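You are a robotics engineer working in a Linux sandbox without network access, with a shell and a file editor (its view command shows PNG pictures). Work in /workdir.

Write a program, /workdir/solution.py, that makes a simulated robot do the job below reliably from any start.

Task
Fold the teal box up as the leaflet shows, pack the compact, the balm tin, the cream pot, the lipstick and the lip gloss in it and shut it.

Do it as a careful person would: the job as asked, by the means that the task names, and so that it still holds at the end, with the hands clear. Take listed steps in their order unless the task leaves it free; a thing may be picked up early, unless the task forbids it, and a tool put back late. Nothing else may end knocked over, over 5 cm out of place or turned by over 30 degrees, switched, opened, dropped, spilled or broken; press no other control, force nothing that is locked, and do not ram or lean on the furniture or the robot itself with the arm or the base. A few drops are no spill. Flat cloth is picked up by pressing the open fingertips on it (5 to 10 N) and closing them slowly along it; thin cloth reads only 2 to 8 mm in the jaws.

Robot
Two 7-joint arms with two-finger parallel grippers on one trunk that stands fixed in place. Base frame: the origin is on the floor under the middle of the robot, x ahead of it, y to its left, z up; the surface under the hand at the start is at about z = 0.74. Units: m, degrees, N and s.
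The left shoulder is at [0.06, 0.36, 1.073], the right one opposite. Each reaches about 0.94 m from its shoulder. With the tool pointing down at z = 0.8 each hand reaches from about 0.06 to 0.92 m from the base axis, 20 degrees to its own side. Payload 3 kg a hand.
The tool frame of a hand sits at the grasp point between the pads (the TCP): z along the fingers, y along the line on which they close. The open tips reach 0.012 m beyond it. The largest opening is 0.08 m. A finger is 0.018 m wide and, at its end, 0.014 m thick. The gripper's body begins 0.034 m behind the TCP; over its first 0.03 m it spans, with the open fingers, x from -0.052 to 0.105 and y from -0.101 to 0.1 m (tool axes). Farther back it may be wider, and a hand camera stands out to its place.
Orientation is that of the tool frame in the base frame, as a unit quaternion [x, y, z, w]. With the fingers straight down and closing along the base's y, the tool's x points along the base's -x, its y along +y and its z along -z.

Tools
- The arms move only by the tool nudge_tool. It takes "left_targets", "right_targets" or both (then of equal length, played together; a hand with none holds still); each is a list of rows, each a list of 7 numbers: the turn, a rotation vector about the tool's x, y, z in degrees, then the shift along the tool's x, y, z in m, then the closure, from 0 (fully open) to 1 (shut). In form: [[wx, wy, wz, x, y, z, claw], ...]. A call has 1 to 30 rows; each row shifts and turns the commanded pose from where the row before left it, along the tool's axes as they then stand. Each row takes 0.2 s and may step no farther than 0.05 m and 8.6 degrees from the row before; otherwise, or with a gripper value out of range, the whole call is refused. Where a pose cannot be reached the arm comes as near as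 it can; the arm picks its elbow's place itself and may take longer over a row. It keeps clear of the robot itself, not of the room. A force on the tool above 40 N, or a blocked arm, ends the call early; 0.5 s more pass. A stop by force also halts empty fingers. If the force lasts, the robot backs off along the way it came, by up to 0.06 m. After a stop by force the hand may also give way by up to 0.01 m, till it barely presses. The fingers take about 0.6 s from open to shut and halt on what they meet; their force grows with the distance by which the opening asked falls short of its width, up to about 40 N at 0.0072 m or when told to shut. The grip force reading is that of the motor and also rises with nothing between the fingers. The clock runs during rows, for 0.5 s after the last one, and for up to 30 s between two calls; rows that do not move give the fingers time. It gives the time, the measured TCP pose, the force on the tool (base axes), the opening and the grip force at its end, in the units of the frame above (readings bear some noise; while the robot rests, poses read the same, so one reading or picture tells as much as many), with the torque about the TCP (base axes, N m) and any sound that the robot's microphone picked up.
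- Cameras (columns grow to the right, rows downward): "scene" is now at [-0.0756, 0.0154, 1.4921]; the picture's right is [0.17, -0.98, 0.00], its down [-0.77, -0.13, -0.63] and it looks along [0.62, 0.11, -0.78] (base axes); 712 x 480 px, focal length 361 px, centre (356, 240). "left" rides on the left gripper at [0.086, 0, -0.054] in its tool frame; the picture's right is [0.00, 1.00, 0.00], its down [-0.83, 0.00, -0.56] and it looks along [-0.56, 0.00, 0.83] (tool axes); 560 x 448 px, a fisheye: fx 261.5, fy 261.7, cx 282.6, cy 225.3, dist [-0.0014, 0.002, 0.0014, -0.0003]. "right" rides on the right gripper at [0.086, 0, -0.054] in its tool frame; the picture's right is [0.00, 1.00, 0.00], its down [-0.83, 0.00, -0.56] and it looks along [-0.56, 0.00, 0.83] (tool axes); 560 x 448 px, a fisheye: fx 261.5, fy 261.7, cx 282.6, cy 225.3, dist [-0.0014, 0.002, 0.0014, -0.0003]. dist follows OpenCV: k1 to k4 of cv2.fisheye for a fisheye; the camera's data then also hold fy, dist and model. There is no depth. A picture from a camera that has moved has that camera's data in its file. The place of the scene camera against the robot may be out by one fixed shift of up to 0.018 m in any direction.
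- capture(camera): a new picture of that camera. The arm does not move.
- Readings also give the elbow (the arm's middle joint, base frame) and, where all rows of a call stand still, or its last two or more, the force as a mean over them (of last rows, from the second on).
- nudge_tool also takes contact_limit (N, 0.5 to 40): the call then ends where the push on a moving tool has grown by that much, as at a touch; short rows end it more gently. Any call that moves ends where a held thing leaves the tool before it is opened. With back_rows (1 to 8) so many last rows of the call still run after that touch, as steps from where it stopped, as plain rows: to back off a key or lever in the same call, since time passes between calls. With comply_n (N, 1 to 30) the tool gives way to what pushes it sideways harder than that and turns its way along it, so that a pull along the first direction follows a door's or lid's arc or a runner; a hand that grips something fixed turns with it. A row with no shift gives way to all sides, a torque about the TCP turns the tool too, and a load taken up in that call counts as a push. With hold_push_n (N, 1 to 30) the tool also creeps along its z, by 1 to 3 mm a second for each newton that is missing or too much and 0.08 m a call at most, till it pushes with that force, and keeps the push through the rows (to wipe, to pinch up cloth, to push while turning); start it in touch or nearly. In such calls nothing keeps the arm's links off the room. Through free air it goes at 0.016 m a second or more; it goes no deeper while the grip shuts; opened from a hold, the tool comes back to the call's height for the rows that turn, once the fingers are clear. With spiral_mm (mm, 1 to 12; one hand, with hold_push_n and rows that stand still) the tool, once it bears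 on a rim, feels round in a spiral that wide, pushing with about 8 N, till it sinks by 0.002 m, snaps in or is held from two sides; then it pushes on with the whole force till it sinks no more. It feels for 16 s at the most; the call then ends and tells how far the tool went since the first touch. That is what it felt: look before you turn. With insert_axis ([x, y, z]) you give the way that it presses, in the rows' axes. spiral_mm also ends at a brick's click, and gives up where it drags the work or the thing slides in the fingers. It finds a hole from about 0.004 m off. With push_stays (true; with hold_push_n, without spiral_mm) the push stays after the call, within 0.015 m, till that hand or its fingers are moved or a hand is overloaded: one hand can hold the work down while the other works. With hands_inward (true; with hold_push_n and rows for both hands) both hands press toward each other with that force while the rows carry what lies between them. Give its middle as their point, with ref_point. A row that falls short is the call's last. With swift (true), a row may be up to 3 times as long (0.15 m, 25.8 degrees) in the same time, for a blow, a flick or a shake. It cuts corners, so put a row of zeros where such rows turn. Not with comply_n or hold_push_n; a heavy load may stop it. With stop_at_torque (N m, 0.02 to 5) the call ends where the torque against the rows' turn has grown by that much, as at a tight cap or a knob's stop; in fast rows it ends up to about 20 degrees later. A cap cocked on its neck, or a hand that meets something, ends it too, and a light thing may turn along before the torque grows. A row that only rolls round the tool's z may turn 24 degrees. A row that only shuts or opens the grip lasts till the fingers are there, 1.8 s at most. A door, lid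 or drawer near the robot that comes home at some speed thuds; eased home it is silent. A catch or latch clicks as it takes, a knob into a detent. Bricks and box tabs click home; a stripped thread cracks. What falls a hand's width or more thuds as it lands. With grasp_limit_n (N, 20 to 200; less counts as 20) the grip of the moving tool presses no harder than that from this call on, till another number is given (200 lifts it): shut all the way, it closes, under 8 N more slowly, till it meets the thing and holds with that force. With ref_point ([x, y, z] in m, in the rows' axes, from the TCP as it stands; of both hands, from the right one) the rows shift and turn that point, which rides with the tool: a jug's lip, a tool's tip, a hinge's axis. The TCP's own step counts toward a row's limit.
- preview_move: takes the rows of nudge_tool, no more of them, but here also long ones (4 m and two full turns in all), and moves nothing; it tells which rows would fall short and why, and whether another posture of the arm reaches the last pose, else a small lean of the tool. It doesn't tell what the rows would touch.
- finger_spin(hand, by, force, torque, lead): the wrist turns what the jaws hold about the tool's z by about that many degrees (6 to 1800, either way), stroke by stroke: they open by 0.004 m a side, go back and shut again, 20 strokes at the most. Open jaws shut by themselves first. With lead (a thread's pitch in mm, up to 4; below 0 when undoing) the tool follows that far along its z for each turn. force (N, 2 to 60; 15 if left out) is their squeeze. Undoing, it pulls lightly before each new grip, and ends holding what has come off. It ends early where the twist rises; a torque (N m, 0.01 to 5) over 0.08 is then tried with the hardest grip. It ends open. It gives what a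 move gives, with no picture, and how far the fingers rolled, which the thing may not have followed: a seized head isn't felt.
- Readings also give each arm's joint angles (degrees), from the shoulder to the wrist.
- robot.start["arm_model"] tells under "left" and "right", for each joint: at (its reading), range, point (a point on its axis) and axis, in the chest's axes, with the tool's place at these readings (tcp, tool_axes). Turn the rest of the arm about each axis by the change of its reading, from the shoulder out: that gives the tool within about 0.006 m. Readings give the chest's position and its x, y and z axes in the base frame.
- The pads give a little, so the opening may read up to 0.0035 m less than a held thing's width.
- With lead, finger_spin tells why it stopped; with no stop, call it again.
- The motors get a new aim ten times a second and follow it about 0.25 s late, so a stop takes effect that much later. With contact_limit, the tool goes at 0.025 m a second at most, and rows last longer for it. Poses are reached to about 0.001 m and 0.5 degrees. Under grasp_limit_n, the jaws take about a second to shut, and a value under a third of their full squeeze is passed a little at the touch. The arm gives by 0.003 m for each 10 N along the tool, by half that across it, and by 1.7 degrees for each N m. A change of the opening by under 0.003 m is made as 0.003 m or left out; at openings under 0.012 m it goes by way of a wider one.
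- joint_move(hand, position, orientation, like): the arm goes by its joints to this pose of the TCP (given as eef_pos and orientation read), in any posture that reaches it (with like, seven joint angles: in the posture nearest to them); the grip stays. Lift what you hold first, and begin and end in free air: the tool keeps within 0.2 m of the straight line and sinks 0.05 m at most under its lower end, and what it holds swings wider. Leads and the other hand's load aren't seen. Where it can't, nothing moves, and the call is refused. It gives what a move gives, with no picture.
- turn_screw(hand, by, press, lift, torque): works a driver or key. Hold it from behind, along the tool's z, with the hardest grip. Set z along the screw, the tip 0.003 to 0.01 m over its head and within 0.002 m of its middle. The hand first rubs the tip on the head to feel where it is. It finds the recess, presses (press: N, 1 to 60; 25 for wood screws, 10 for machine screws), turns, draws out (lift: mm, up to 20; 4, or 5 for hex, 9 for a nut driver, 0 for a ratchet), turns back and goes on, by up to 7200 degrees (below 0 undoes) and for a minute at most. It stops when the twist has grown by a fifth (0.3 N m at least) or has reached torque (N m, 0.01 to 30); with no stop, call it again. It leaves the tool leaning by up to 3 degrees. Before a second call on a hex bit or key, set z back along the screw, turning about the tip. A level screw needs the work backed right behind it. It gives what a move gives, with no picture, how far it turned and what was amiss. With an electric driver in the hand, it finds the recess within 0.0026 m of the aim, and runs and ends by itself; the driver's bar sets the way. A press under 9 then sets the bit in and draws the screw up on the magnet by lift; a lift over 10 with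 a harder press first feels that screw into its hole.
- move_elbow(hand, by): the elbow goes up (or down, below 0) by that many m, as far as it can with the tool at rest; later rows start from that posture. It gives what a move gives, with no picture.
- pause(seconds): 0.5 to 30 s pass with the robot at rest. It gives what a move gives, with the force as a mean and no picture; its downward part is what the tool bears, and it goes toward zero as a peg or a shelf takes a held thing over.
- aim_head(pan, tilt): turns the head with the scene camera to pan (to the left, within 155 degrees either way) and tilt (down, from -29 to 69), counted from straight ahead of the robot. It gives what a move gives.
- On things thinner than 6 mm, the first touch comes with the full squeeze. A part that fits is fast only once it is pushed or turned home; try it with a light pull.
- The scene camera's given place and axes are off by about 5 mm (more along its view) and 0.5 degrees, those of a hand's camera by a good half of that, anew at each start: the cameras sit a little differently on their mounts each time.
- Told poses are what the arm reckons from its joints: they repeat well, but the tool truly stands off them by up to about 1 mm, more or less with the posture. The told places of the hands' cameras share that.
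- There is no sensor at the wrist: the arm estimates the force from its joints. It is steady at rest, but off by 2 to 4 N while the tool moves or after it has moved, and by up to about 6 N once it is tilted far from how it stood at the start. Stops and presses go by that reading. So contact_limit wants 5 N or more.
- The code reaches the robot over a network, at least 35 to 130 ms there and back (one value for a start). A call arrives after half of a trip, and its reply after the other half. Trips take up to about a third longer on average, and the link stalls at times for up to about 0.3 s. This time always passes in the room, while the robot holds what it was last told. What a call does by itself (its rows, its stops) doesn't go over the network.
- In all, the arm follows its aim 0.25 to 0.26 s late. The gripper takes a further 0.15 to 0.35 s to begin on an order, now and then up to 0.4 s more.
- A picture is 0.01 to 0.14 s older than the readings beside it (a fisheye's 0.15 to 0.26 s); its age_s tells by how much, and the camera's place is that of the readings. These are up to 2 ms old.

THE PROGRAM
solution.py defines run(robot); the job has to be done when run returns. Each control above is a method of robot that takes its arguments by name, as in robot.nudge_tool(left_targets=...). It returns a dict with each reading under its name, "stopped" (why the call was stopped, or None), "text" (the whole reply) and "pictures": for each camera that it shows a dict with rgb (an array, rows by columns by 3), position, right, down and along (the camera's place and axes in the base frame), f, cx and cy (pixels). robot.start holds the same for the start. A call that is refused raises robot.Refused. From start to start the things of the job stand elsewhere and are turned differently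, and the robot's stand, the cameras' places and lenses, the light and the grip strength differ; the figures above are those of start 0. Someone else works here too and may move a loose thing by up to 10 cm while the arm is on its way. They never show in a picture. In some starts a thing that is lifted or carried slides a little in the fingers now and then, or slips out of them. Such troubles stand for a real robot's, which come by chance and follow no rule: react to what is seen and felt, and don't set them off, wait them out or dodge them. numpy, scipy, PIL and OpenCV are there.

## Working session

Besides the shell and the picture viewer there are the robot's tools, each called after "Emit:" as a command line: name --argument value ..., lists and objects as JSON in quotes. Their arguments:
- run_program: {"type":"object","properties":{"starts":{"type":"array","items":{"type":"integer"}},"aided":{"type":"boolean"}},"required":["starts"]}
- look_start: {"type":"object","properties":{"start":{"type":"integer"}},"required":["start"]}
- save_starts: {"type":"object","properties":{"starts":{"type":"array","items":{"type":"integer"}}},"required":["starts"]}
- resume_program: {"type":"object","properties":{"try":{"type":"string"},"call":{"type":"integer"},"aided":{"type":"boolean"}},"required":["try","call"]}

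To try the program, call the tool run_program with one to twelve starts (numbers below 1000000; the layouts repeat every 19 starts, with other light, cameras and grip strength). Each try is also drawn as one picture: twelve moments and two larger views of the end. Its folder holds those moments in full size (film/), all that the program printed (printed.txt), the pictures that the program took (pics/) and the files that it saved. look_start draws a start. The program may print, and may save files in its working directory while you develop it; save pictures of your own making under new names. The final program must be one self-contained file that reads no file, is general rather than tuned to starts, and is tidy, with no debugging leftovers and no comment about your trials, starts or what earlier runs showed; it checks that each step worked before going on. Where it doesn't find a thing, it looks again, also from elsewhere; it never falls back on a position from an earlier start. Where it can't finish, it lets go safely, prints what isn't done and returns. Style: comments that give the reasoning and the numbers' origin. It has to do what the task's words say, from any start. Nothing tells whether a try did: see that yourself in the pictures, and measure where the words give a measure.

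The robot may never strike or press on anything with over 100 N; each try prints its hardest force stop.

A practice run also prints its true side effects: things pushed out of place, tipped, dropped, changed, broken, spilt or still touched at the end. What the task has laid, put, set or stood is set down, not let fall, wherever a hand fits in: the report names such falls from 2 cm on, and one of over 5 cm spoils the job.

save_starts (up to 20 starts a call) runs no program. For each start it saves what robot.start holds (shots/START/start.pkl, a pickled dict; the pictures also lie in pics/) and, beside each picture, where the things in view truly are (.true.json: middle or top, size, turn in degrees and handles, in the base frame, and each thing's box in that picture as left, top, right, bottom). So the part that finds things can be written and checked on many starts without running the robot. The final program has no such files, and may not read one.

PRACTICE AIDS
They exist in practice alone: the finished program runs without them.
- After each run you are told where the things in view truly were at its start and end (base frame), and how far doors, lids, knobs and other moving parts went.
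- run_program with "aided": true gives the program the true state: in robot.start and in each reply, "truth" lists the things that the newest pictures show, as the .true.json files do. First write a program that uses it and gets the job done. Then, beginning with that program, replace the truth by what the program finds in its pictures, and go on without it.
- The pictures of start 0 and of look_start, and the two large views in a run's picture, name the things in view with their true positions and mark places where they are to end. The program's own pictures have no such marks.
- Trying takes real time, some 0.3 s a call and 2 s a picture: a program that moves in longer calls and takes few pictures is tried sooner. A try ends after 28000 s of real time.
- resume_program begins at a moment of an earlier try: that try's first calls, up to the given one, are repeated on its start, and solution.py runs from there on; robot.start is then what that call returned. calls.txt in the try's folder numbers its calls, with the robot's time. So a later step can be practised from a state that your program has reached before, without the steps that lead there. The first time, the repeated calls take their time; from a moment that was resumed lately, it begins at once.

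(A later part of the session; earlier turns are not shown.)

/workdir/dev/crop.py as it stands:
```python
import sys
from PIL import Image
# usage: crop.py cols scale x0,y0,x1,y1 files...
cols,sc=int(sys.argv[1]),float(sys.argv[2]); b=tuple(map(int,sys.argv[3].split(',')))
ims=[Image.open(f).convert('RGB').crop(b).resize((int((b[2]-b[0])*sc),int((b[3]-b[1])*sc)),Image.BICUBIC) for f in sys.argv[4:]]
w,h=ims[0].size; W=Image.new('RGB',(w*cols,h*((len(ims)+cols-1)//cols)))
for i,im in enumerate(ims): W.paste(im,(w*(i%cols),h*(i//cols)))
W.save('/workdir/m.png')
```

Emit:
run_program --starts '[0,5,6,17,16,18]' --aided true

```text
start 0: the program ran to its end; ended at 952 s after 472 calls; force stops 0; side effects: none; picture: runs/044_start0/film.png
truly, at the start (base frame, m): teal box middle [0.538, -0.044, 0.749], turned 180.0 degrees; compact middle [0.502, 0.321, 0.757], turned 148.0 degrees; teal box inside top [0.538, -0.045, 0.75], turned 180.0 degrees; balm tin middle [0.596, 0.274, 0.757], turned -25.0 degrees; cream pot middle [0.598, 0.359, 0.76], turned 39.0 degrees; lipstick middle [0.53, 0.184, 0.758], turned -98.0 degrees; lip gloss middle [0.391, 0.169, 0.757], turned 118.0 degrees; teal box left side middle [0.665, -0.044, 0.749], turned to 0.0 degrees (shut 90.0, open 0.0); kit board middle [0.53, -0.055, 0.744], turned -90.0 degrees; teal box front wall middle [0.538, 0.057, 0.749], turned to -0.0 degrees (shut 90.0, open 0.0); teal box left front ear middle [0.665, 0.058, 0.749], turned to -0.0 degrees (shut 90.0, open 0.0); teal box wall top middle [0.538, 0.085, 0.749], turned to -0.0 degrees (shut 90.0, open 0.0); teal box back wall middle [0.538, -0.145, 0.749], turned to -0.0 degrees (shut 90.0, open 0.0); teal box left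 back ear middle [0.665, -0.144, 0.749], turned to 0.0 degrees (shut 90.0, open 0.0); teal box inner wall middle [0.538, 0.113, 0.749], turned to -0.0 degrees (shut 90.0, open 0.0); teal box right side middle [0.411, -0.044, 0.749], turned to 0.0 degrees (shut 90.0, open 0.0)
truly, at the end (base frame, m): cream pot middle [0.496, -0.01, 0.762], turned -37.0 degrees; teal box wall top middle [0.54, 0.027, 0.801], turned to 87.7 degrees (shut 90.0, open 0.0); teal box front wall middle [0.54, 0.029, 0.775], turned to 89.5 degrees (shut 90.0, open 0.0); teal box right front ear middle [0.468, 0.026, 0.775], turned to 89.6 degrees (shut 90.0, open 0.0); teal box lid flap middle [0.54, 0.021, 0.782], turned to 88.5 degrees (shut 90.0, open 0.0); teal box lid middle [0.541, -0.051, 0.802], turned to 91.2 degrees (shut 90.0, open 0.0); teal box back wall middle [0.541, -0.121, 0.775], turned to 87.7 degrees (shut 90.0, open 0.0); teal box right lid wing middle [0.447, -0.048, 0.783], turned to 100.8 degrees (shut 90.0, open 0.0); teal box right side middle [0.439, -0.046, 0.775], turned to 89.2 degrees (shut 90.0, open 0.0); kit board middle [0.531, -0.056, 0.744], turned -90.0 degrees; teal box left side middle [0.642, -0.045, 0.775], turned to 89.1 degrees (shut 90.0, open 0.0); flat box leaflet middle [0.893, 0.043, 0.873], turned -98.0 degrees
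truly, parts that move: teal box left side turns from 90 (shut) to 0 (open) degrees: 0 at the start, 0 to 147.1 on the way, 89.1 at the end; teal box front wall turns from 90 (shut) to 0 (open) degrees: -0 at the start, -1.5 to 90.5 on the way, 89.5 at the end; teal box left front ear turns from 90 (shut) to 0 (open) degrees: -0 at the start, -22.7 to 142.4 on the way, 89.6 at the end; teal box wall top turns from 90 (shut) to 0 (open) degrees: -0 at the start, -0.1 to 102.1 on the way, 87.7 at the end; teal box back wall turns from 90 (shut) to 0 (open) degrees: -0 at the start, -1.5 to 90.5 on the way, 87.7 at the end; teal box left back ear turns from 90 (shut) to 0 (open) degrees: 0 at the start, -22.6 to 141.6 on the way, 89.5 at the end; teal box inner wall turns from 90 (shut) to 0 (open) degrees: -0 at the start, -0 to 105.4 on the way, 91.5 at the end; teal box right side turns from 90 (shut) to 0 (open) degrees: 0 at the start, 0 to 147.1 on the way, 89.2 at the end

start 5: the program ran to its end; ended at 1112 s after 546 calls; force stops 1, the hardest at 40 N; side effects: none; picture: runs/044_start5/film.png
truly, at the start (base frame, m): teal box middle [0.391, -0.217, 0.749], turned -178.0 degrees; compact middle [0.508, 0.03, 0.757], turned -12.0 degrees; teal box inside top [0.391, -0.218, 0.75], turned -178.0 degrees; balm tin middle [0.376, 0.055, 0.757], turned 154.0 degrees; cream pot middle [0.461, 0.179, 0.76], turned 104.0 degrees; lipstick middle [0.615, 0.192, 0.755], turned -66.0 degrees; lip gloss middle [0.302, 0.18, 0.757], turned 71.0 degrees; teal t-shirt middle [0.747, 0.318, 0.784], its own corners (two of the hem, then the upper outer ends) [[0.653, 0.31, 0.744], [0.757, 0.337, 0.742], [0.666, 0.189, 0.752], [0.678, 0.378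, 0.741]], the middle of its top edge [0.857, 0.286, 0.744], 12% lying open; teal box left back ear middle [0.522, -0.311, 0.749], turned to 0.0 degrees (shut 90.0, open 0.0); teal box left side middle [0.518, -0.211, 0.749], turned to 0.0 degrees (shut 90.0, open 0.0); flat box leaflet middle [0.777, -0.137, 0.873], turned -75.0 degrees; teal box left lid wing middle [0.517, -0.413, 0.749], turned to 0.0 degrees (shut 90.0, open 0.0); kit board middle [0.43, -0.205, 0.744], turned -90.0 degrees; teal box left front ear middle [0.513, -0.11, 0.749], turned to -0.0 degrees (shut 90.0, open 0.0); teal box back wall middle [0.395, -0.317, 0.749], turned to -0.0 degrees (shut 90.0, open 0.0); teal box lid middle [0.399, -0.414, 0.749], turned to 0.0 degrees (shut 90.0, open 0.0)
truly, at the end (base frame, m): cream pot middle [0.349, -0.181, 0.762], turned 29.0 degrees; teal box wall top middle [0.392, -0.143, 0.801], turned to 90.3 degrees (shut 90.0, open 0.0); teal box front wall middle [0.392, -0.141, 0.775], turned to 89.5 degrees (shut 90.0, open 0.0); teal box right front ear middle [0.32, -0.144, 0.775], turned to 89.6 degrees (shut 90.0, open 0.0); teal box lid flap middle [0.392, -0.15, 0.781], turned to 88.1 degrees (shut 90.0, open 0.0); teal box lid middle [0.393, -0.221, 0.802], turned to 91.6 degrees (shut 90.0, open 0.0); teal box back wall middle [0.394, -0.292, 0.775], turned to 87.7 degrees (shut 90.0, open 0.0); teal box right lid wing middle [0.299, -0.219, 0.782], turned to 101.8 degrees (shut 90.0, open 0.0); teal box right side middle [0.291, -0.217, 0.775], turned to 89.3 degrees (shut 90.0, open 0.0); kit board middle [0.431, -0.206, 0.744], turned -90.0 degrees; teal box left side middle [0.494, -0.215, 0.775], turned to 89.2 degrees (shut 90.0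, open 0.0)
truly, parts that move: teal box left back ear turns from 90 (shut) to 0 (open) degrees: 0 at the start, -26.8 to 142 on the way, 89.5 at the end; teal box left side turns from 90 (shut) to 0 (open) degrees: 0 at the start, 0 to 148.6 on the way, 89.2 at the end; teal box left lid wing turns from 90 (shut) to 0 (open) degrees: 0 at the start, 0 to 170.7 on the way, 101.1 at the end; teal box left front ear turns from 90 (shut) to 0 (open) degrees: -0 at the start, -26.9 to 142.2 on the way, 89.6 at the end; teal box back wall turns from 90 (shut) to 0 (open) degrees: -0 at the start, -0.7 to 90.5 on the way, 87.7 at the end; teal box lid turns from 90 (shut) to 0 (open) degrees: 0 at the start, -12.9 to 91.6 on the way, 91.6 at the end; teal box lid flap turns from 90 (shut) to 0 (open) degrees: 0 at the start, 0 to 102.4 on the way, 88.1 at the end; teal box right lid wing turns from 90 (shut) to 0 (open) degrees: 0 at the start, 0 to 170.8 on the way, 101.8 at the end
Mishap: stopped in row 4 (right hand): the force on the tool passed its limit at 40 N (the readings are from after the stop); the commanded pose is now the measured one.

start 6: the program ran to its end; ended at 1031 s after 533 calls; force stops 0; side effects: none; picture: runs/044_start6/film.png
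truly, at the start (base frame, m): teal box middle [0.638, -0.144, 0.749], turned -180.0 degrees; compact middle [0.734, 0.107, 0.757], turned -66.0 degrees; teal box inside top [0.638, -0.145, 0.75], turned -180.0 degrees; balm tin middle [0.85, 0.175, 0.749], turned -155.0 degrees; cream pot middle [0.644, 0.188, 0.76], turned -36.0 degrees; lipstick middle [0.771, 0.266, 0.758], turned 73.0 degrees; lip gloss middle [0.509, 0.221, 0.757], turned 168.0 degrees; kit board middle [0.63, -0.155, 0.744], turned -90.0 degrees; teal box back wall middle [0.638, -0.244, 0.749], turned to -0.0 degrees (shut 90.0, open 0.0); teal box left side middle [0.765, -0.144, 0.749], turned to 0.0 degrees (shut 90.0, open 0.0); teal box front wall middle [0.638, -0.043, 0.749], turned to -0.0 degrees (shut 90.0, open 0.0); teal box wall top middle [0.638, -0.014, 0.749], turned to -0.0 degrees (shut 90.0, open 0.0); teal box left back ear middle [0.765, -0.243, 0.749], turned to 0.0 degrees (shut 90.0, open 0.0); teal box right side middle [0.511, -0.144, 0.749], turned to 0.0 degrees (shut 90.0, open 0.0); teal box left front ear middle [0.765, -0.042, 0.749], turned to -0.0 degrees (shut 90.0, open 0.0); teal box inner wall middle [0.638, 0.013, 0.749], turned to -0.0 degrees (shut 90.0, open 0.0)
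truly, at the end (base frame, m): teal box wall top middle [0.603, -0.042, 0.801], turned to 88.4 degrees (shut 90.0, open 0.0); teal box front wall middle [0.603, -0.039, 0.775], turned to 89.5 degrees (shut 90.0, open 0.0); teal box right front ear middle [0.531, -0.043, 0.775], turned to 89.6 degrees (shut 90.0, open 0.0); teal box lid flap middle [0.604, -0.048, 0.779], turned to 87.6 degrees (shut 90.0, open 0.0); teal box lid middle [0.604, -0.12, 0.801], turned to 92.2 degrees (shut 90.0, open 0.0); teal box back wall middle [0.605, -0.19, 0.775], turned to 87.7 degrees (shut 90.0, open 0.0); teal box right lid wing middle [0.51, -0.117, 0.781], turned to 100.6 degrees (shut 90.0, open 0.0); teal box right side middle [0.503, -0.115, 0.775], turned to 89.2 degrees (shut 90.0, open 0.0); teal box left side middle [0.706, -0.113, 0.775], turned to 89.2 degrees (shut 90.0, open 0.0); kit board middle [0.632, -0.155, 0.744], turned -90.0 degrees
truly, parts that move: teal box back wall turns from 90 (shut) to 0 (open) degrees: -0 at the start, -0.5 to 90.5 on the way, 87.7 at the end; teal box left side turns from 90 (shut) to 0 (open) degrees: 0 at the start, 0 to 147.6 on the way, 89.2 at the end; teal box front wall turns from 90 (shut) to 0 (open) degrees: -0 at the start, -0.3 to 90.5 on the way, 89.5 at the end; teal box wall top turns from 90 (shut) to 0 (open) degrees: -0 at the start, -0.1 to 102.1 on the way, 88.4 at the end; teal box left back ear turns from 90 (shut) to 0 (open) degrees: 0 at the start, -24.1 to 141.9 on the way, 89.5 at the end; teal box right side turns from 90 (shut) to 0 (open) degrees: 0 at the start, 0 to 147 on the way, 89.2 at the end; teal box left front ear turns from 90 (shut) to 0 (open) degrees: -0 at the start, -24.1 to 142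 on the way, 89.6 at the end; teal box inner wall turns from 90 (shut) to 0 (open) degrees: -0 at the start, -0 to 105.5 on the way, 90.8 at the end
Mishap: the lid did not stay shut.
Mishap: the lid did not stay shut.
Mishap: the lid did not stay shut.
Not done: shutting the lid.

start 17: the program ran to its end; ended at 984 s after 489 calls; force stops 0; side effects: none; picture: runs/044_start17/film.png
truly, at the start (base frame, m): teal box middle [0.638, -0.144, 0.749], turned -180.0 degrees; compact middle [0.609, 0.248, 0.757], turned 124.0 degrees; teal box inside top [0.638, -0.145, 0.75], turned -180.0 degrees; balm tin middle [0.822, 0.147, 0.754], turned 25.0 degrees; cream pot middle [0.686, 0.227, 0.76], turned -99.0 degrees; lipstick middle [0.664, 0.12, 0.758], turned 134.0 degrees; lip gloss middle [0.461, 0.124, 0.757], turned -76.0 degrees; teal box back wall middle [0.638, -0.244, 0.749], turned to -0.0 degrees (shut 90.0, open 0.0); kit board middle [0.63, -0.155, 0.744], turned -90.0 degrees; teal box lid middle [0.638, -0.341, 0.749], turned to 0.0 degrees (shut 90.0, open 0.0); teal box left back ear middle [0.765, -0.243, 0.749], turned to 0.0 degrees (shut 90.0, open 0.0); teal box right back ear middle [0.511, -0.244, 0.749], turned to 0.0 degrees (shut 90.0, open 0.0); teal box left side middle [0.765, -0.144, 0.749], turned to 0.0 degrees (shut 90.0, open 0.0); teal box left lid wing middle [0.756, -0.345, 0.749], turned to 0.0 degrees (shut 90.0, open 0.0); teal box right side middle [0.511, -0.144, 0.749], turned to 0.0 degrees (shut 90.0, open 0.0); teal box right lid wing middle [0.52, -0.345, 0.749], turned to 0.0 degrees (shut 90.0, open 0.0)
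truly, at the end (base frame, m): cream pot middle [0.557, -0.08, 0.762], turned -174.0 degrees; teal box wall top middle [0.6, -0.043, 0.801], turned to 87.9 degrees (shut 90.0, open 0.0); teal box front wall middle [0.6, -0.04, 0.775], turned to 89.5 degrees (shut 90.0, open 0.0); teal box right front ear middle [0.528, -0.043, 0.775], turned to 89.6 degrees (shut 90.0, open 0.0); teal box lid flap middle [0.6, -0.049, 0.781], turned to 88.3 degrees (shut 90.0, open 0.0); teal box lid middle [0.601, -0.121, 0.802], turned to 91.5 degrees (shut 90.0, open 0.0); teal box back wall middle [0.601, -0.191, 0.775], turned to 87.8 degrees (shut 90.0, open 0.0); teal box right lid wing middle [0.507, -0.118, 0.782], turned to 101.8 degrees (shut 90.0, open 0.0); teal box right side middle [0.499, -0.116, 0.775], turned to 89.2 degrees (shut 90.0, open 0.0); teal box left side middle [0.702, -0.114, 0.775], turned to 89.1 degrees (shut 90.0, open 0.0); kit board middle [0.631, -0.155, 0.744], turned -90.0 degrees; flat box leaflet middle [0.935, -0.14, 0.873], turned -95.0 degrees
truly, parts that move: teal box back wall turns from 90 (shut) to 0 (open) degrees: -0 at the start, -3.1 to 90.5 on the way, 87.8 at the end; teal box lid turns from 90 (shut) to 0 (open) degrees: 0 at the start, -11.5 to 91.5 on the way, 91.5 at the end; teal box left back ear turns from 90 (shut) to 0 (open) degrees: 0 at the start, -21.9 to 141.8 on the way, 89.5 at the end; teal box right back ear turns from 90 (shut) to 0 (open) degrees: 0 at the start, -9.4 to 142.5 on the way, 89.5 at the end; teal box left side turns from 90 (shut) to 0 (open) degrees: 0 at the start, 0 to 146.9 on the way, 89.1 at the end; teal box left lid wing turns from 90 (shut) to 0 (open) degrees: 0 at the start, 0 to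 171.2 on the way, 101.3 at the end; teal box right side turns from 90 (shut) to 0 (open) degrees: 0 at the start, 0 to 147.1 on the way, 89.2 at the end; teal box right lid wing turns from 90 (shut) to 0 (open) degrees: 0 at the start, 0 to 170.6 on the way, 101.8 at the end

start 16: the program ran to its end; ended at 1014 s after 487 calls; force stops 0; side effects: none; picture: runs/044_start16/film.png
truly, at the start (base frame, m): teal box middle [0.635, -0.137, 0.749], turned -180.0 degrees; compact middle [0.66, 0.176, 0.757], turned 30.0 degrees; teal box inside top [0.635, -0.138, 0.75], turned -180.0 degrees; balm tin middle [0.773, 0.267, 0.757], turned -145.0 degrees; cream pot middle [0.808, 0.13, 0.757], turned -174.0 degrees; lipstick middle [0.543, 0.144, 0.758], turned 78.0 degrees; lip gloss middle [0.508, 0.24, 0.757], turned 123.0 degrees; kit board middle [0.628, -0.149, 0.744], turned -90.0 degrees; teal box front wall middle [0.635, -0.037, 0.749], turned to -0.0 degrees (shut 90.0, open 0.0); teal box wall top middle [0.635, -0.008, 0.749], turned to 0.0 degrees (shut 90.0, open 0.0); teal box left side middle [0.763, -0.137, 0.749], turned to 0.0 degrees (shut 90.0, open 0.0); teal box back wall middle [0.636, -0.238, 0.749], turned to -0.0 degrees (shut 90.0, open 0.0); teal box left front ear middle [0.762, -0.035, 0.749], turned to -0.0 degrees (shut 90.0, open 0.0); teal box inner wall middle [0.635, 0.02, 0.749], turned to 0.0 degrees (shut 90.0, open 0.0); teal box right side middle [0.508, -0.138, 0.749], turned to 0.0 degrees (shut 90.0, open 0.0); teal box left back ear middle [0.763, -0.237, 0.749], turned to 0.0 degrees (shut 90.0, open 0.0)
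truly, at the end (base frame, m): cream pot middle [0.554, -0.082, 0.762], turned 110.0 degrees; teal box wall top middle [0.597, -0.048, 0.801], turned to 88.5 degrees (shut 90.0, open 0.0); teal box front wall middle [0.597, -0.046, 0.775], turned to 89.5 degrees (shut 90.0, open 0.0); teal box right front ear middle [0.525, -0.049, 0.775], turned to 89.6 degrees (shut 90.0, open 0.0); teal box lid flap middle [0.597, -0.054, 0.781], turned to 88.4 degrees (shut 90.0, open 0.0); teal box lid middle [0.598, -0.126, 0.802], turned to 91.3 degrees (shut 90.0, open 0.0); teal box back wall middle [0.598, -0.196, 0.775], turned to 87.7 degrees (shut 90.0, open 0.0); teal box right lid wing middle [0.504, -0.123, 0.782], turned to 100.6 degrees (shut 90.0, open 0.0); teal box right side middle [0.496, -0.122, 0.775], turned to 89.3 degrees (shut 90.0, open 0.0); kit board middle [0.629, -0.149, 0.744], turned -90.0 degrees; flat box leaflet middle [0.969, -0.157, 0.873], turned -102.0 degrees
truly, parts that move: teal box front wall turns from 90 (shut) to 0 (open) degrees: -0 at the start, -0 to 90.5 on the way, 89.5 at the end; teal box wall top turns from 90 (shut) to 0 (open) degrees: 0 at the start, -0.1 to 102.2 on the way, 88.5 at the end; teal box left side turns from 90 (shut) to 0 (open) degrees: 0 at the start, 0 to 146.6 on the way, 89.4 at the end; teal box back wall turns from 90 (shut) to 0 (open) degrees: -0 at the start, -1.1 to 90.5 on the way, 87.7 at the end; teal box left front ear turns from 90 (shut) to 0 (open) degrees: -0 at the start, -21.2 to 142.3 on the way, 89.6 at the end; teal box inner wall turns from 90 (shut) to 0 (open) degrees: 0 at the start, 0 to 101.6 on the way, 90.7 at the end; teal box right side turns from 90 (shut) to 0 (open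) degrees: 0 at the start, 0 to 147.2 on the way, 89.3 at the end; teal box left back ear turns from 90 (shut) to 0 (open) degrees: 0 at the start, -21.2 to 142.7 on the way, 89.5 at the end

start 18: the program ran to its end; ended at 977 s after 480 calls; force stops 0; side effects: none; picture: runs/044_start18/film.png
truly, at the start (base frame, m): teal box middle [0.638, -0.144, 0.749], turned -180.0 degrees; compact middle [0.762, 0.092, 0.757], turned -36.0 degrees; teal box inside top [0.638, -0.145, 0.75], turned -180.0 degrees; balm tin middle [0.763, 0.275, 0.757], turned -173.0 degrees; cream pot middle [0.821, 0.18, 0.756], turned -4.0 degrees; lipstick middle [0.599, 0.223, 0.758], turned -98.0 degrees; lip gloss middle [0.491, 0.204, 0.757], turned -110.0 degrees; teal box back wall middle [0.638, -0.244, 0.749], turned to -0.0 degrees (shut 90.0, open 0.0); kit board middle [0.63, -0.155, 0.744], turned -90.0 degrees; teal box left side middle [0.765, -0.144, 0.749], turned to 0.0 degrees (shut 90.0, open 0.0); teal box left back ear middle [0.765, -0.243, 0.749], turned to 0.0 degrees (shut 90.0, open 0.0); teal box front wall middle [0.638, -0.043, 0.749], turned to -0.0 degrees (shut 90.0, open 0.0); teal box lid middle [0.638, -0.341, 0.749], turned to 0.0 degrees (shut 90.0, open 0.0); teal box right side middle [0.511, -0.144, 0.749], turned to 0.0 degrees (shut 90.0, open 0.0); teal box right back ear middle [0.511, -0.244, 0.749], turned to 0.0 degrees (shut 90.0, open 0.0); flat box leaflet middle [0.931, -0.179, 0.873], turned -87.0 degrees
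truly, at the end (base frame, m): teal box wall top middle [0.603, -0.042, 0.801], turned to 87.6 degrees (shut 90.0, open 0.0); teal box front wall middle [0.603, -0.039, 0.775], turned to 89.5 degrees (shut 90.0, open 0.0); teal box right front ear middle [0.531, -0.043, 0.775], turned to 89.6 degrees (shut 90.0, open 0.0); teal box lid flap middle [0.603, -0.048, 0.78], turned to 87.9 degrees (shut 90.0, open 0.0); teal box lid middle [0.604, -0.12, 0.802], turned to 91.9 degrees (shut 90.0, open 0.0); teal box back wall middle [0.605, -0.19, 0.775], turned to 87.7 degrees (shut 90.0, open 0.0); teal box right lid wing middle [0.51, -0.117, 0.782], turned to 101.7 degrees (shut 90.0, open 0.0); teal box right side middle [0.502, -0.116, 0.775], turned to 89.3 degrees (shut 90.0, open 0.0); teal box left side middle [0.705, -0.113, 0.775], turned to 89.2 degrees (shut 90.0, open 0.0); kit board middle [0.631, -0.155, 0.744], turned -90.0 degrees; flat box leaflet middle [0.931, -0.179, 0.873], turned -87.0 degrees
truly, parts that move: teal box back wall turns from 90 (shut) to 0 (open) degrees: -0 at the start, -0.7 to 90.5 on the way, 87.7 at the end; teal box left side turns from 90 (shut) to 0 (open) degrees: 0 at the start, 0 to 147 on the way, 89.2 at the end; teal box left back ear turns from 90 (shut) to 0 (open) degrees: 0 at the start, -22.4 to 142.2 on the way, 89.5 at the end; teal box front wall turns from 90 (shut) to 0 (open) degrees: -0 at the start, -0 to 90.5 on the way, 89.5 at the end; teal box lid turns from 90 (shut) to 0 (open) degrees: 0 at the start, -14 to 91.9 on the way, 91.9 at the end; teal box right side turns from 90 (shut) to 0 (open) degrees: 0 at the start, 0 to 147.8 on the way, 89.3 at the end; teal box right back ear turns from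 90 (shut) to 0 (open) degrees: 0 at the start, -10.7 to 142.4 on the way, 89.5 at the end; teal box lid flap turns from 90 (shut) to 0 (open) degrees: 0 at the start, 0 to 101.7 on the way, 87.9 at the end
```

```bash
cd /workdir; grep -B5 -m1 FAIL runs/044_start5/log.txt | cut -c1-130; grep -B8 -A22 -m1 FAIL runs/044_start6/log.txt | cut -c1-110 | sed -E 's/ q [-0-9]+ [-0-9]+ [-0-9]+//'; grep -h "angle lid" runs/04[24]_*/log.txt | awk '{printf "%s ",$4}'; F=$(ls runs/044_start6/pics/*_left.png | tail -1); G=$(ls runs/044_start0/pics/*_left.png | tail -2 | head -1); python dev/crop.py 2 1 0,0,560,448 $F $G
```

```text
    ~ 262 r [-160.9,-227.8,4.8] 0.0 [2,0,1] q -26 13 3 
    ~ 263 r [-159.1,-227.5,1.1] 0.0 [-2,0,9] q -25 14 1 
  263 bear r True 1.1 -1.5 9.0
   ! 264 stopped in row 4 (right hand): force passed its limit at 40 N (the readings are from after the stop) [-30.1,-139.7,5.3] [
    ~ 264 r [-156.0,-228.5,2.4] 0.0 [1,0,0] q -26 14 2 
FAIL 264 Halted('stopped in row 4 (right hand): the force on the tool passed its limit at 40 N (the readings are from after the s 
    ~ 469 l [-0.0,75.4,59.5] 0.0 [0,-1,-1] bw=88 lbe=90 l=88 lf=91
    ~ 470 l [0.5,220.4,148.2] 0.0 [2,-1,0] l=89 lf=90
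    ~ 471 r [10.0,-14.4,57.9] 0.0 [0,0,3] l=92 lf=88
    ~ 472 r [9.9,-13.6,72.2] 0.0 [0,0,0] 
    ~ 473 r [50.2,-330.8,190.1] 0.0 [0,1,0] 
    ~ 474 r [50.6,-330.2,190.1] 0.0 [0,1,0] 
    ~ 476 l [-130.1,90.6,89.7] 79.8 [1,-1,0] 
  478 angle lid 62
FAIL 478 Trouble('the lid did not stay shut') [('shut',1312)] bw=88 fw=90 iw=91 lbe=90 lfe=90 llw=101 ls=89 l=
    ~ 479 l [-130.0,131.2,121.3] 79.8 [0,0,-1] 
    ~ 480 l [-39.5,250.2,199.0] 79.8 [0,0,0] 
    ~ 481 l [-39.5,250.4,200.0] 79.8 [0,0,-1] 
    ~ 482 r [50.0,-330.1,190.0] 0.0 [-1,1,-1] 
    ~ 483 r [50.0,-330.0,189.8] 0.0 [-1,1,-1] 
    ~ 484 r [9.5,-109.4,199.9] 0.0 [0,0,0] 
  486 fit q0.50 d[-0.1,-1.2],0.1 err[0.2,0.1],-0.4 shut
    ~ 487 r [10.2,-20.4,80.1] 0.0 [-1,1,0] 
    ~ 488 l [-0.3,91.1,106.6] 27.6 [1,-1,0] 
    ~ 489 l [0.5,64.9,80.2] 0.0 [0,-1,0] 
    ~ 490 l [0.1,66.3,71.0] 0.0 [1,-2,0] 
    ~ 491 l [0.2,69.0,62.6] 0.0 [0,-1,1] 
    ~ 492 l [0.4,71.0,60.4] 0.0 [0,-2,0] 
    ~ 493 l [0.0,73.4,60.4] 0.0 [1,-2,0] 
    ~ 494 l [0.4,74.7,59.4] 0.0 [1,-1,0] 
    ~ 495 l [0.4,220.1,150.1] 0.0 [1,-1,-1] 
    ~ 496 r [10.3,-13.5,57.6] 0.0 [0,0,1] 
    ~ 497 r [10.2,-13.8,72.4] 0.0 [0,0,-1] 
    ~ 498 r [49.9,-330.4,190.5] 0.0 [0,1,-1] 
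    ~ 499 r [50.0,-330.1,190.0] 0.0 [1,1,0] 
    ~ 501 l [-130.3,89.4,90.0] 80.1 [-1,-1,0] 
  503 angle lid 62
92 90 90 92 90 90 92 90 92 62 62 62 
```

View /workdir/m.png

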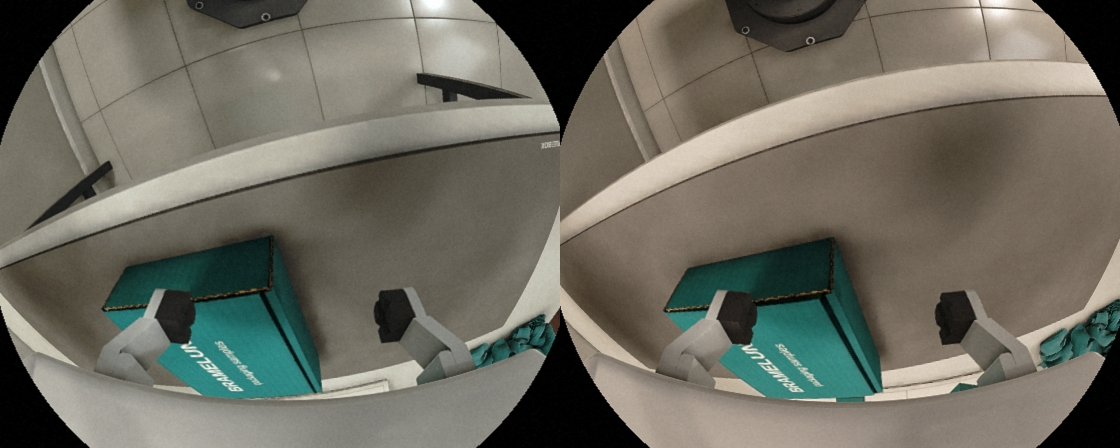

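```bash
cd /workdir && for s in 0 5 6 16 17 18; do echo -n "$s: "; grep -A1 -E "bear . (True|False) -?[0-2]\.[0-9] -[12]\.[0-9] [-0-9]\.|bear . False" runs/044_start$s/log.txt | grep '~' | awk '{printf "%s%s ",$4,$6}' | sed -E 's/\.[0-9],/,/g'; echo; done; grep -B12 -m1 FAIL runs/044_start5/log.txt | grep -E "fit|drag"; for s in 0 5 6 16 17 18; do echo -n "$s: "; grep -E "angle" runs/044_start$s/log.txt | awk '{printf "%s ",$NF}'; echo; done; grep -B14 "DONE.*raise_back" runs/044_start18/log.txt | cut -c1-110;  for s in 0 5 6 16 17 18; do grep -B7 "heard: click" runs/044_start$s/log.txt | grep -v '!' | awk '{split($4,a,","); printf "%s/%s ",a[3],$5}'; echo; done
```

```text
0: [-164,50,1.2][-4,0,3] [164,-49,0.9][7,1,0] [-24,194,1.2][-4,6,6] [153,-228,0.9][7,-1,0] [-153,-227,0.8][-5,-2,4] [19,-324,1.0][0,-4,1] 
5: [-164,50,-0.1][-5,0,1] [165,-49,1.2][6,-3,0] [-23,194,1.1][-1,7,5] [154,-228,1.4][8,-2,2] [20,-325,1.4][1,-6,2] 
6: [-165,49,1.0][-6,2,4] [165,-50,1.0][8,0,1] [-23,193,1.0][-1,4,2] [154,-227,1.3][9,-1,1] [-153,-228,0.9][-6,0,5] [19,-325,0.9][0,-7,2] [19,-325,1.0][0,-8,1] 
16: [-165,49,1.1][-8,0,2] [165,-50,0.4][5,-1,0] [-24,194,1.0][0,5,4] [153,-228,0.2][8,-2,1] [-154,-228,0.4][-4,1,3] [19,-325,0.4][1,-6,1] [20,-325,0.5][-1,-8,1] 
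17: [-165,50,1.3][-7,5,4] [164,-50,1.6][7,-1,1] [-24,193,1.2][0,3,1] [154,-227,1.6][10,-1,1] [-154,-227,1.3][-5,-1,5] [20,-325,1.6][1,-8,3] 
18: [-31,128,69.5][-1,1,0] [-165,49,1.0][-11,0,4] [164,-50,1.5][8,1,2] [-23,194,1.4][-4,4,2] [154,-227,1.7][10,0,1] [20,-325,1.6][0,-8,3] 
  260 fit q1.00 d[0.5,-1.2],0.0 err[-0.4,-0.8],0.1 lift_edge
0: 3 36 90 3 36 94 3 27 3 36 104 0 36 104 3 36 54 28 30 90 
5: 3 36 90 3 36 96 3 27 0 36 104 0 3 39 106 3 39 50 32 32 92 
6: 3 36 92 3 39 94 3 27 3 36 104 0 36 104 3 0 39 54 28 31 62 62 62 
16: 3 39 92 3 39 94 3 27 3 39 104 3 39 104 3 0 39 50 32 30 90 
17: 3 36 90 3 36 92 0 27 3 36 104 3 39 106 3 36 54 26 27 92 
18: 3 36 92 3 39 94 3 24 3 36 106 3 39 106 3 39 50 42 31 90 
    ~ 292 l [-19.3,69.6,57.2] 0.0 [-4,0,9] q -12 51 48 
  292 bear l True 57.2 54.6 8.8
    ~ 293 r [79.1,-251.7,92.5] 35.9 [2,-1,1] q -31 33 25 
    ~ 294 r [91.8,-205.4,27.8] 1.8 [-1,-1,4] q -27 43 26 llw=101
    ~ 295 r [92.6,-80.3,137.2] 1.8 [1,-5,0] q 43 36 -23 lbe=89 l=-14
    ~ 297 r [81.0,-157.3,173.9] 35.9 [0,0,-1] q 16 19 -8 rs=89
    ~ 298 r [49.3,-330.5,189.9] 35.9 [0,1,2] q 2 16 -11 ls=89
    ~ 299 r [50.2,-330.1,190.2] 35.9 [0,1,1] q -14 16 6 
    ~ 300 l [-19.5,69.9,69.7] 0.0 [-1,-2,-3] q -13 50 49 
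    ~ 301 l [-39.8,250.2,200.9] 0.0 [-1,1,-1] q 10 8 15 
    ~ 302 l [-39.5,250.1,200.3] 0.0 [-2,0,0] q 16 8 9 
  304 angle back 42
    ~ 305 l [-19.8,59.3,160.2] 79.6 [-1,0,0] q 24 31 17 bw=36 lbe=86 rbe=86
  307 angle back 31
DONE 307 628s raise_back_wall bw=36 fw=90 iw=92 lbe=86 lfe=90 llw=101 ls=89 lf=53 rbe=86 rfe=90 rlw=102 rs=89 
12.4]/13.2 12.4]/6.4 12.4]/6.4 11.9]/6.4 11.0]/6.6 9.7]/6.6 
11.9]/18.2 12.5]/15.1 12.5]/6.4 12.2]/6.4 9.7]/7.0 8.3]/11.4 
11.8]/17.8 12.6]/14.0 12.5]/6.6 12.5]/6.3 10.1]/6.6 8.0]/6.6 
11.9]/12.0 11.6]/6.5 12.3]/6.5 10.9]/6.5 9.8]/6.5 7.2]/6.5 
11.7]/26.4 11.9]/18.3 12.4]/14.9 11.8]/6.5 11.7]/6.5 11.3]/6.5 
12.1]/11.4 11.8]/6.5 11.8]/6.5 11.4]/6.5 10.8]/6.5 9.9]/6.5 
```

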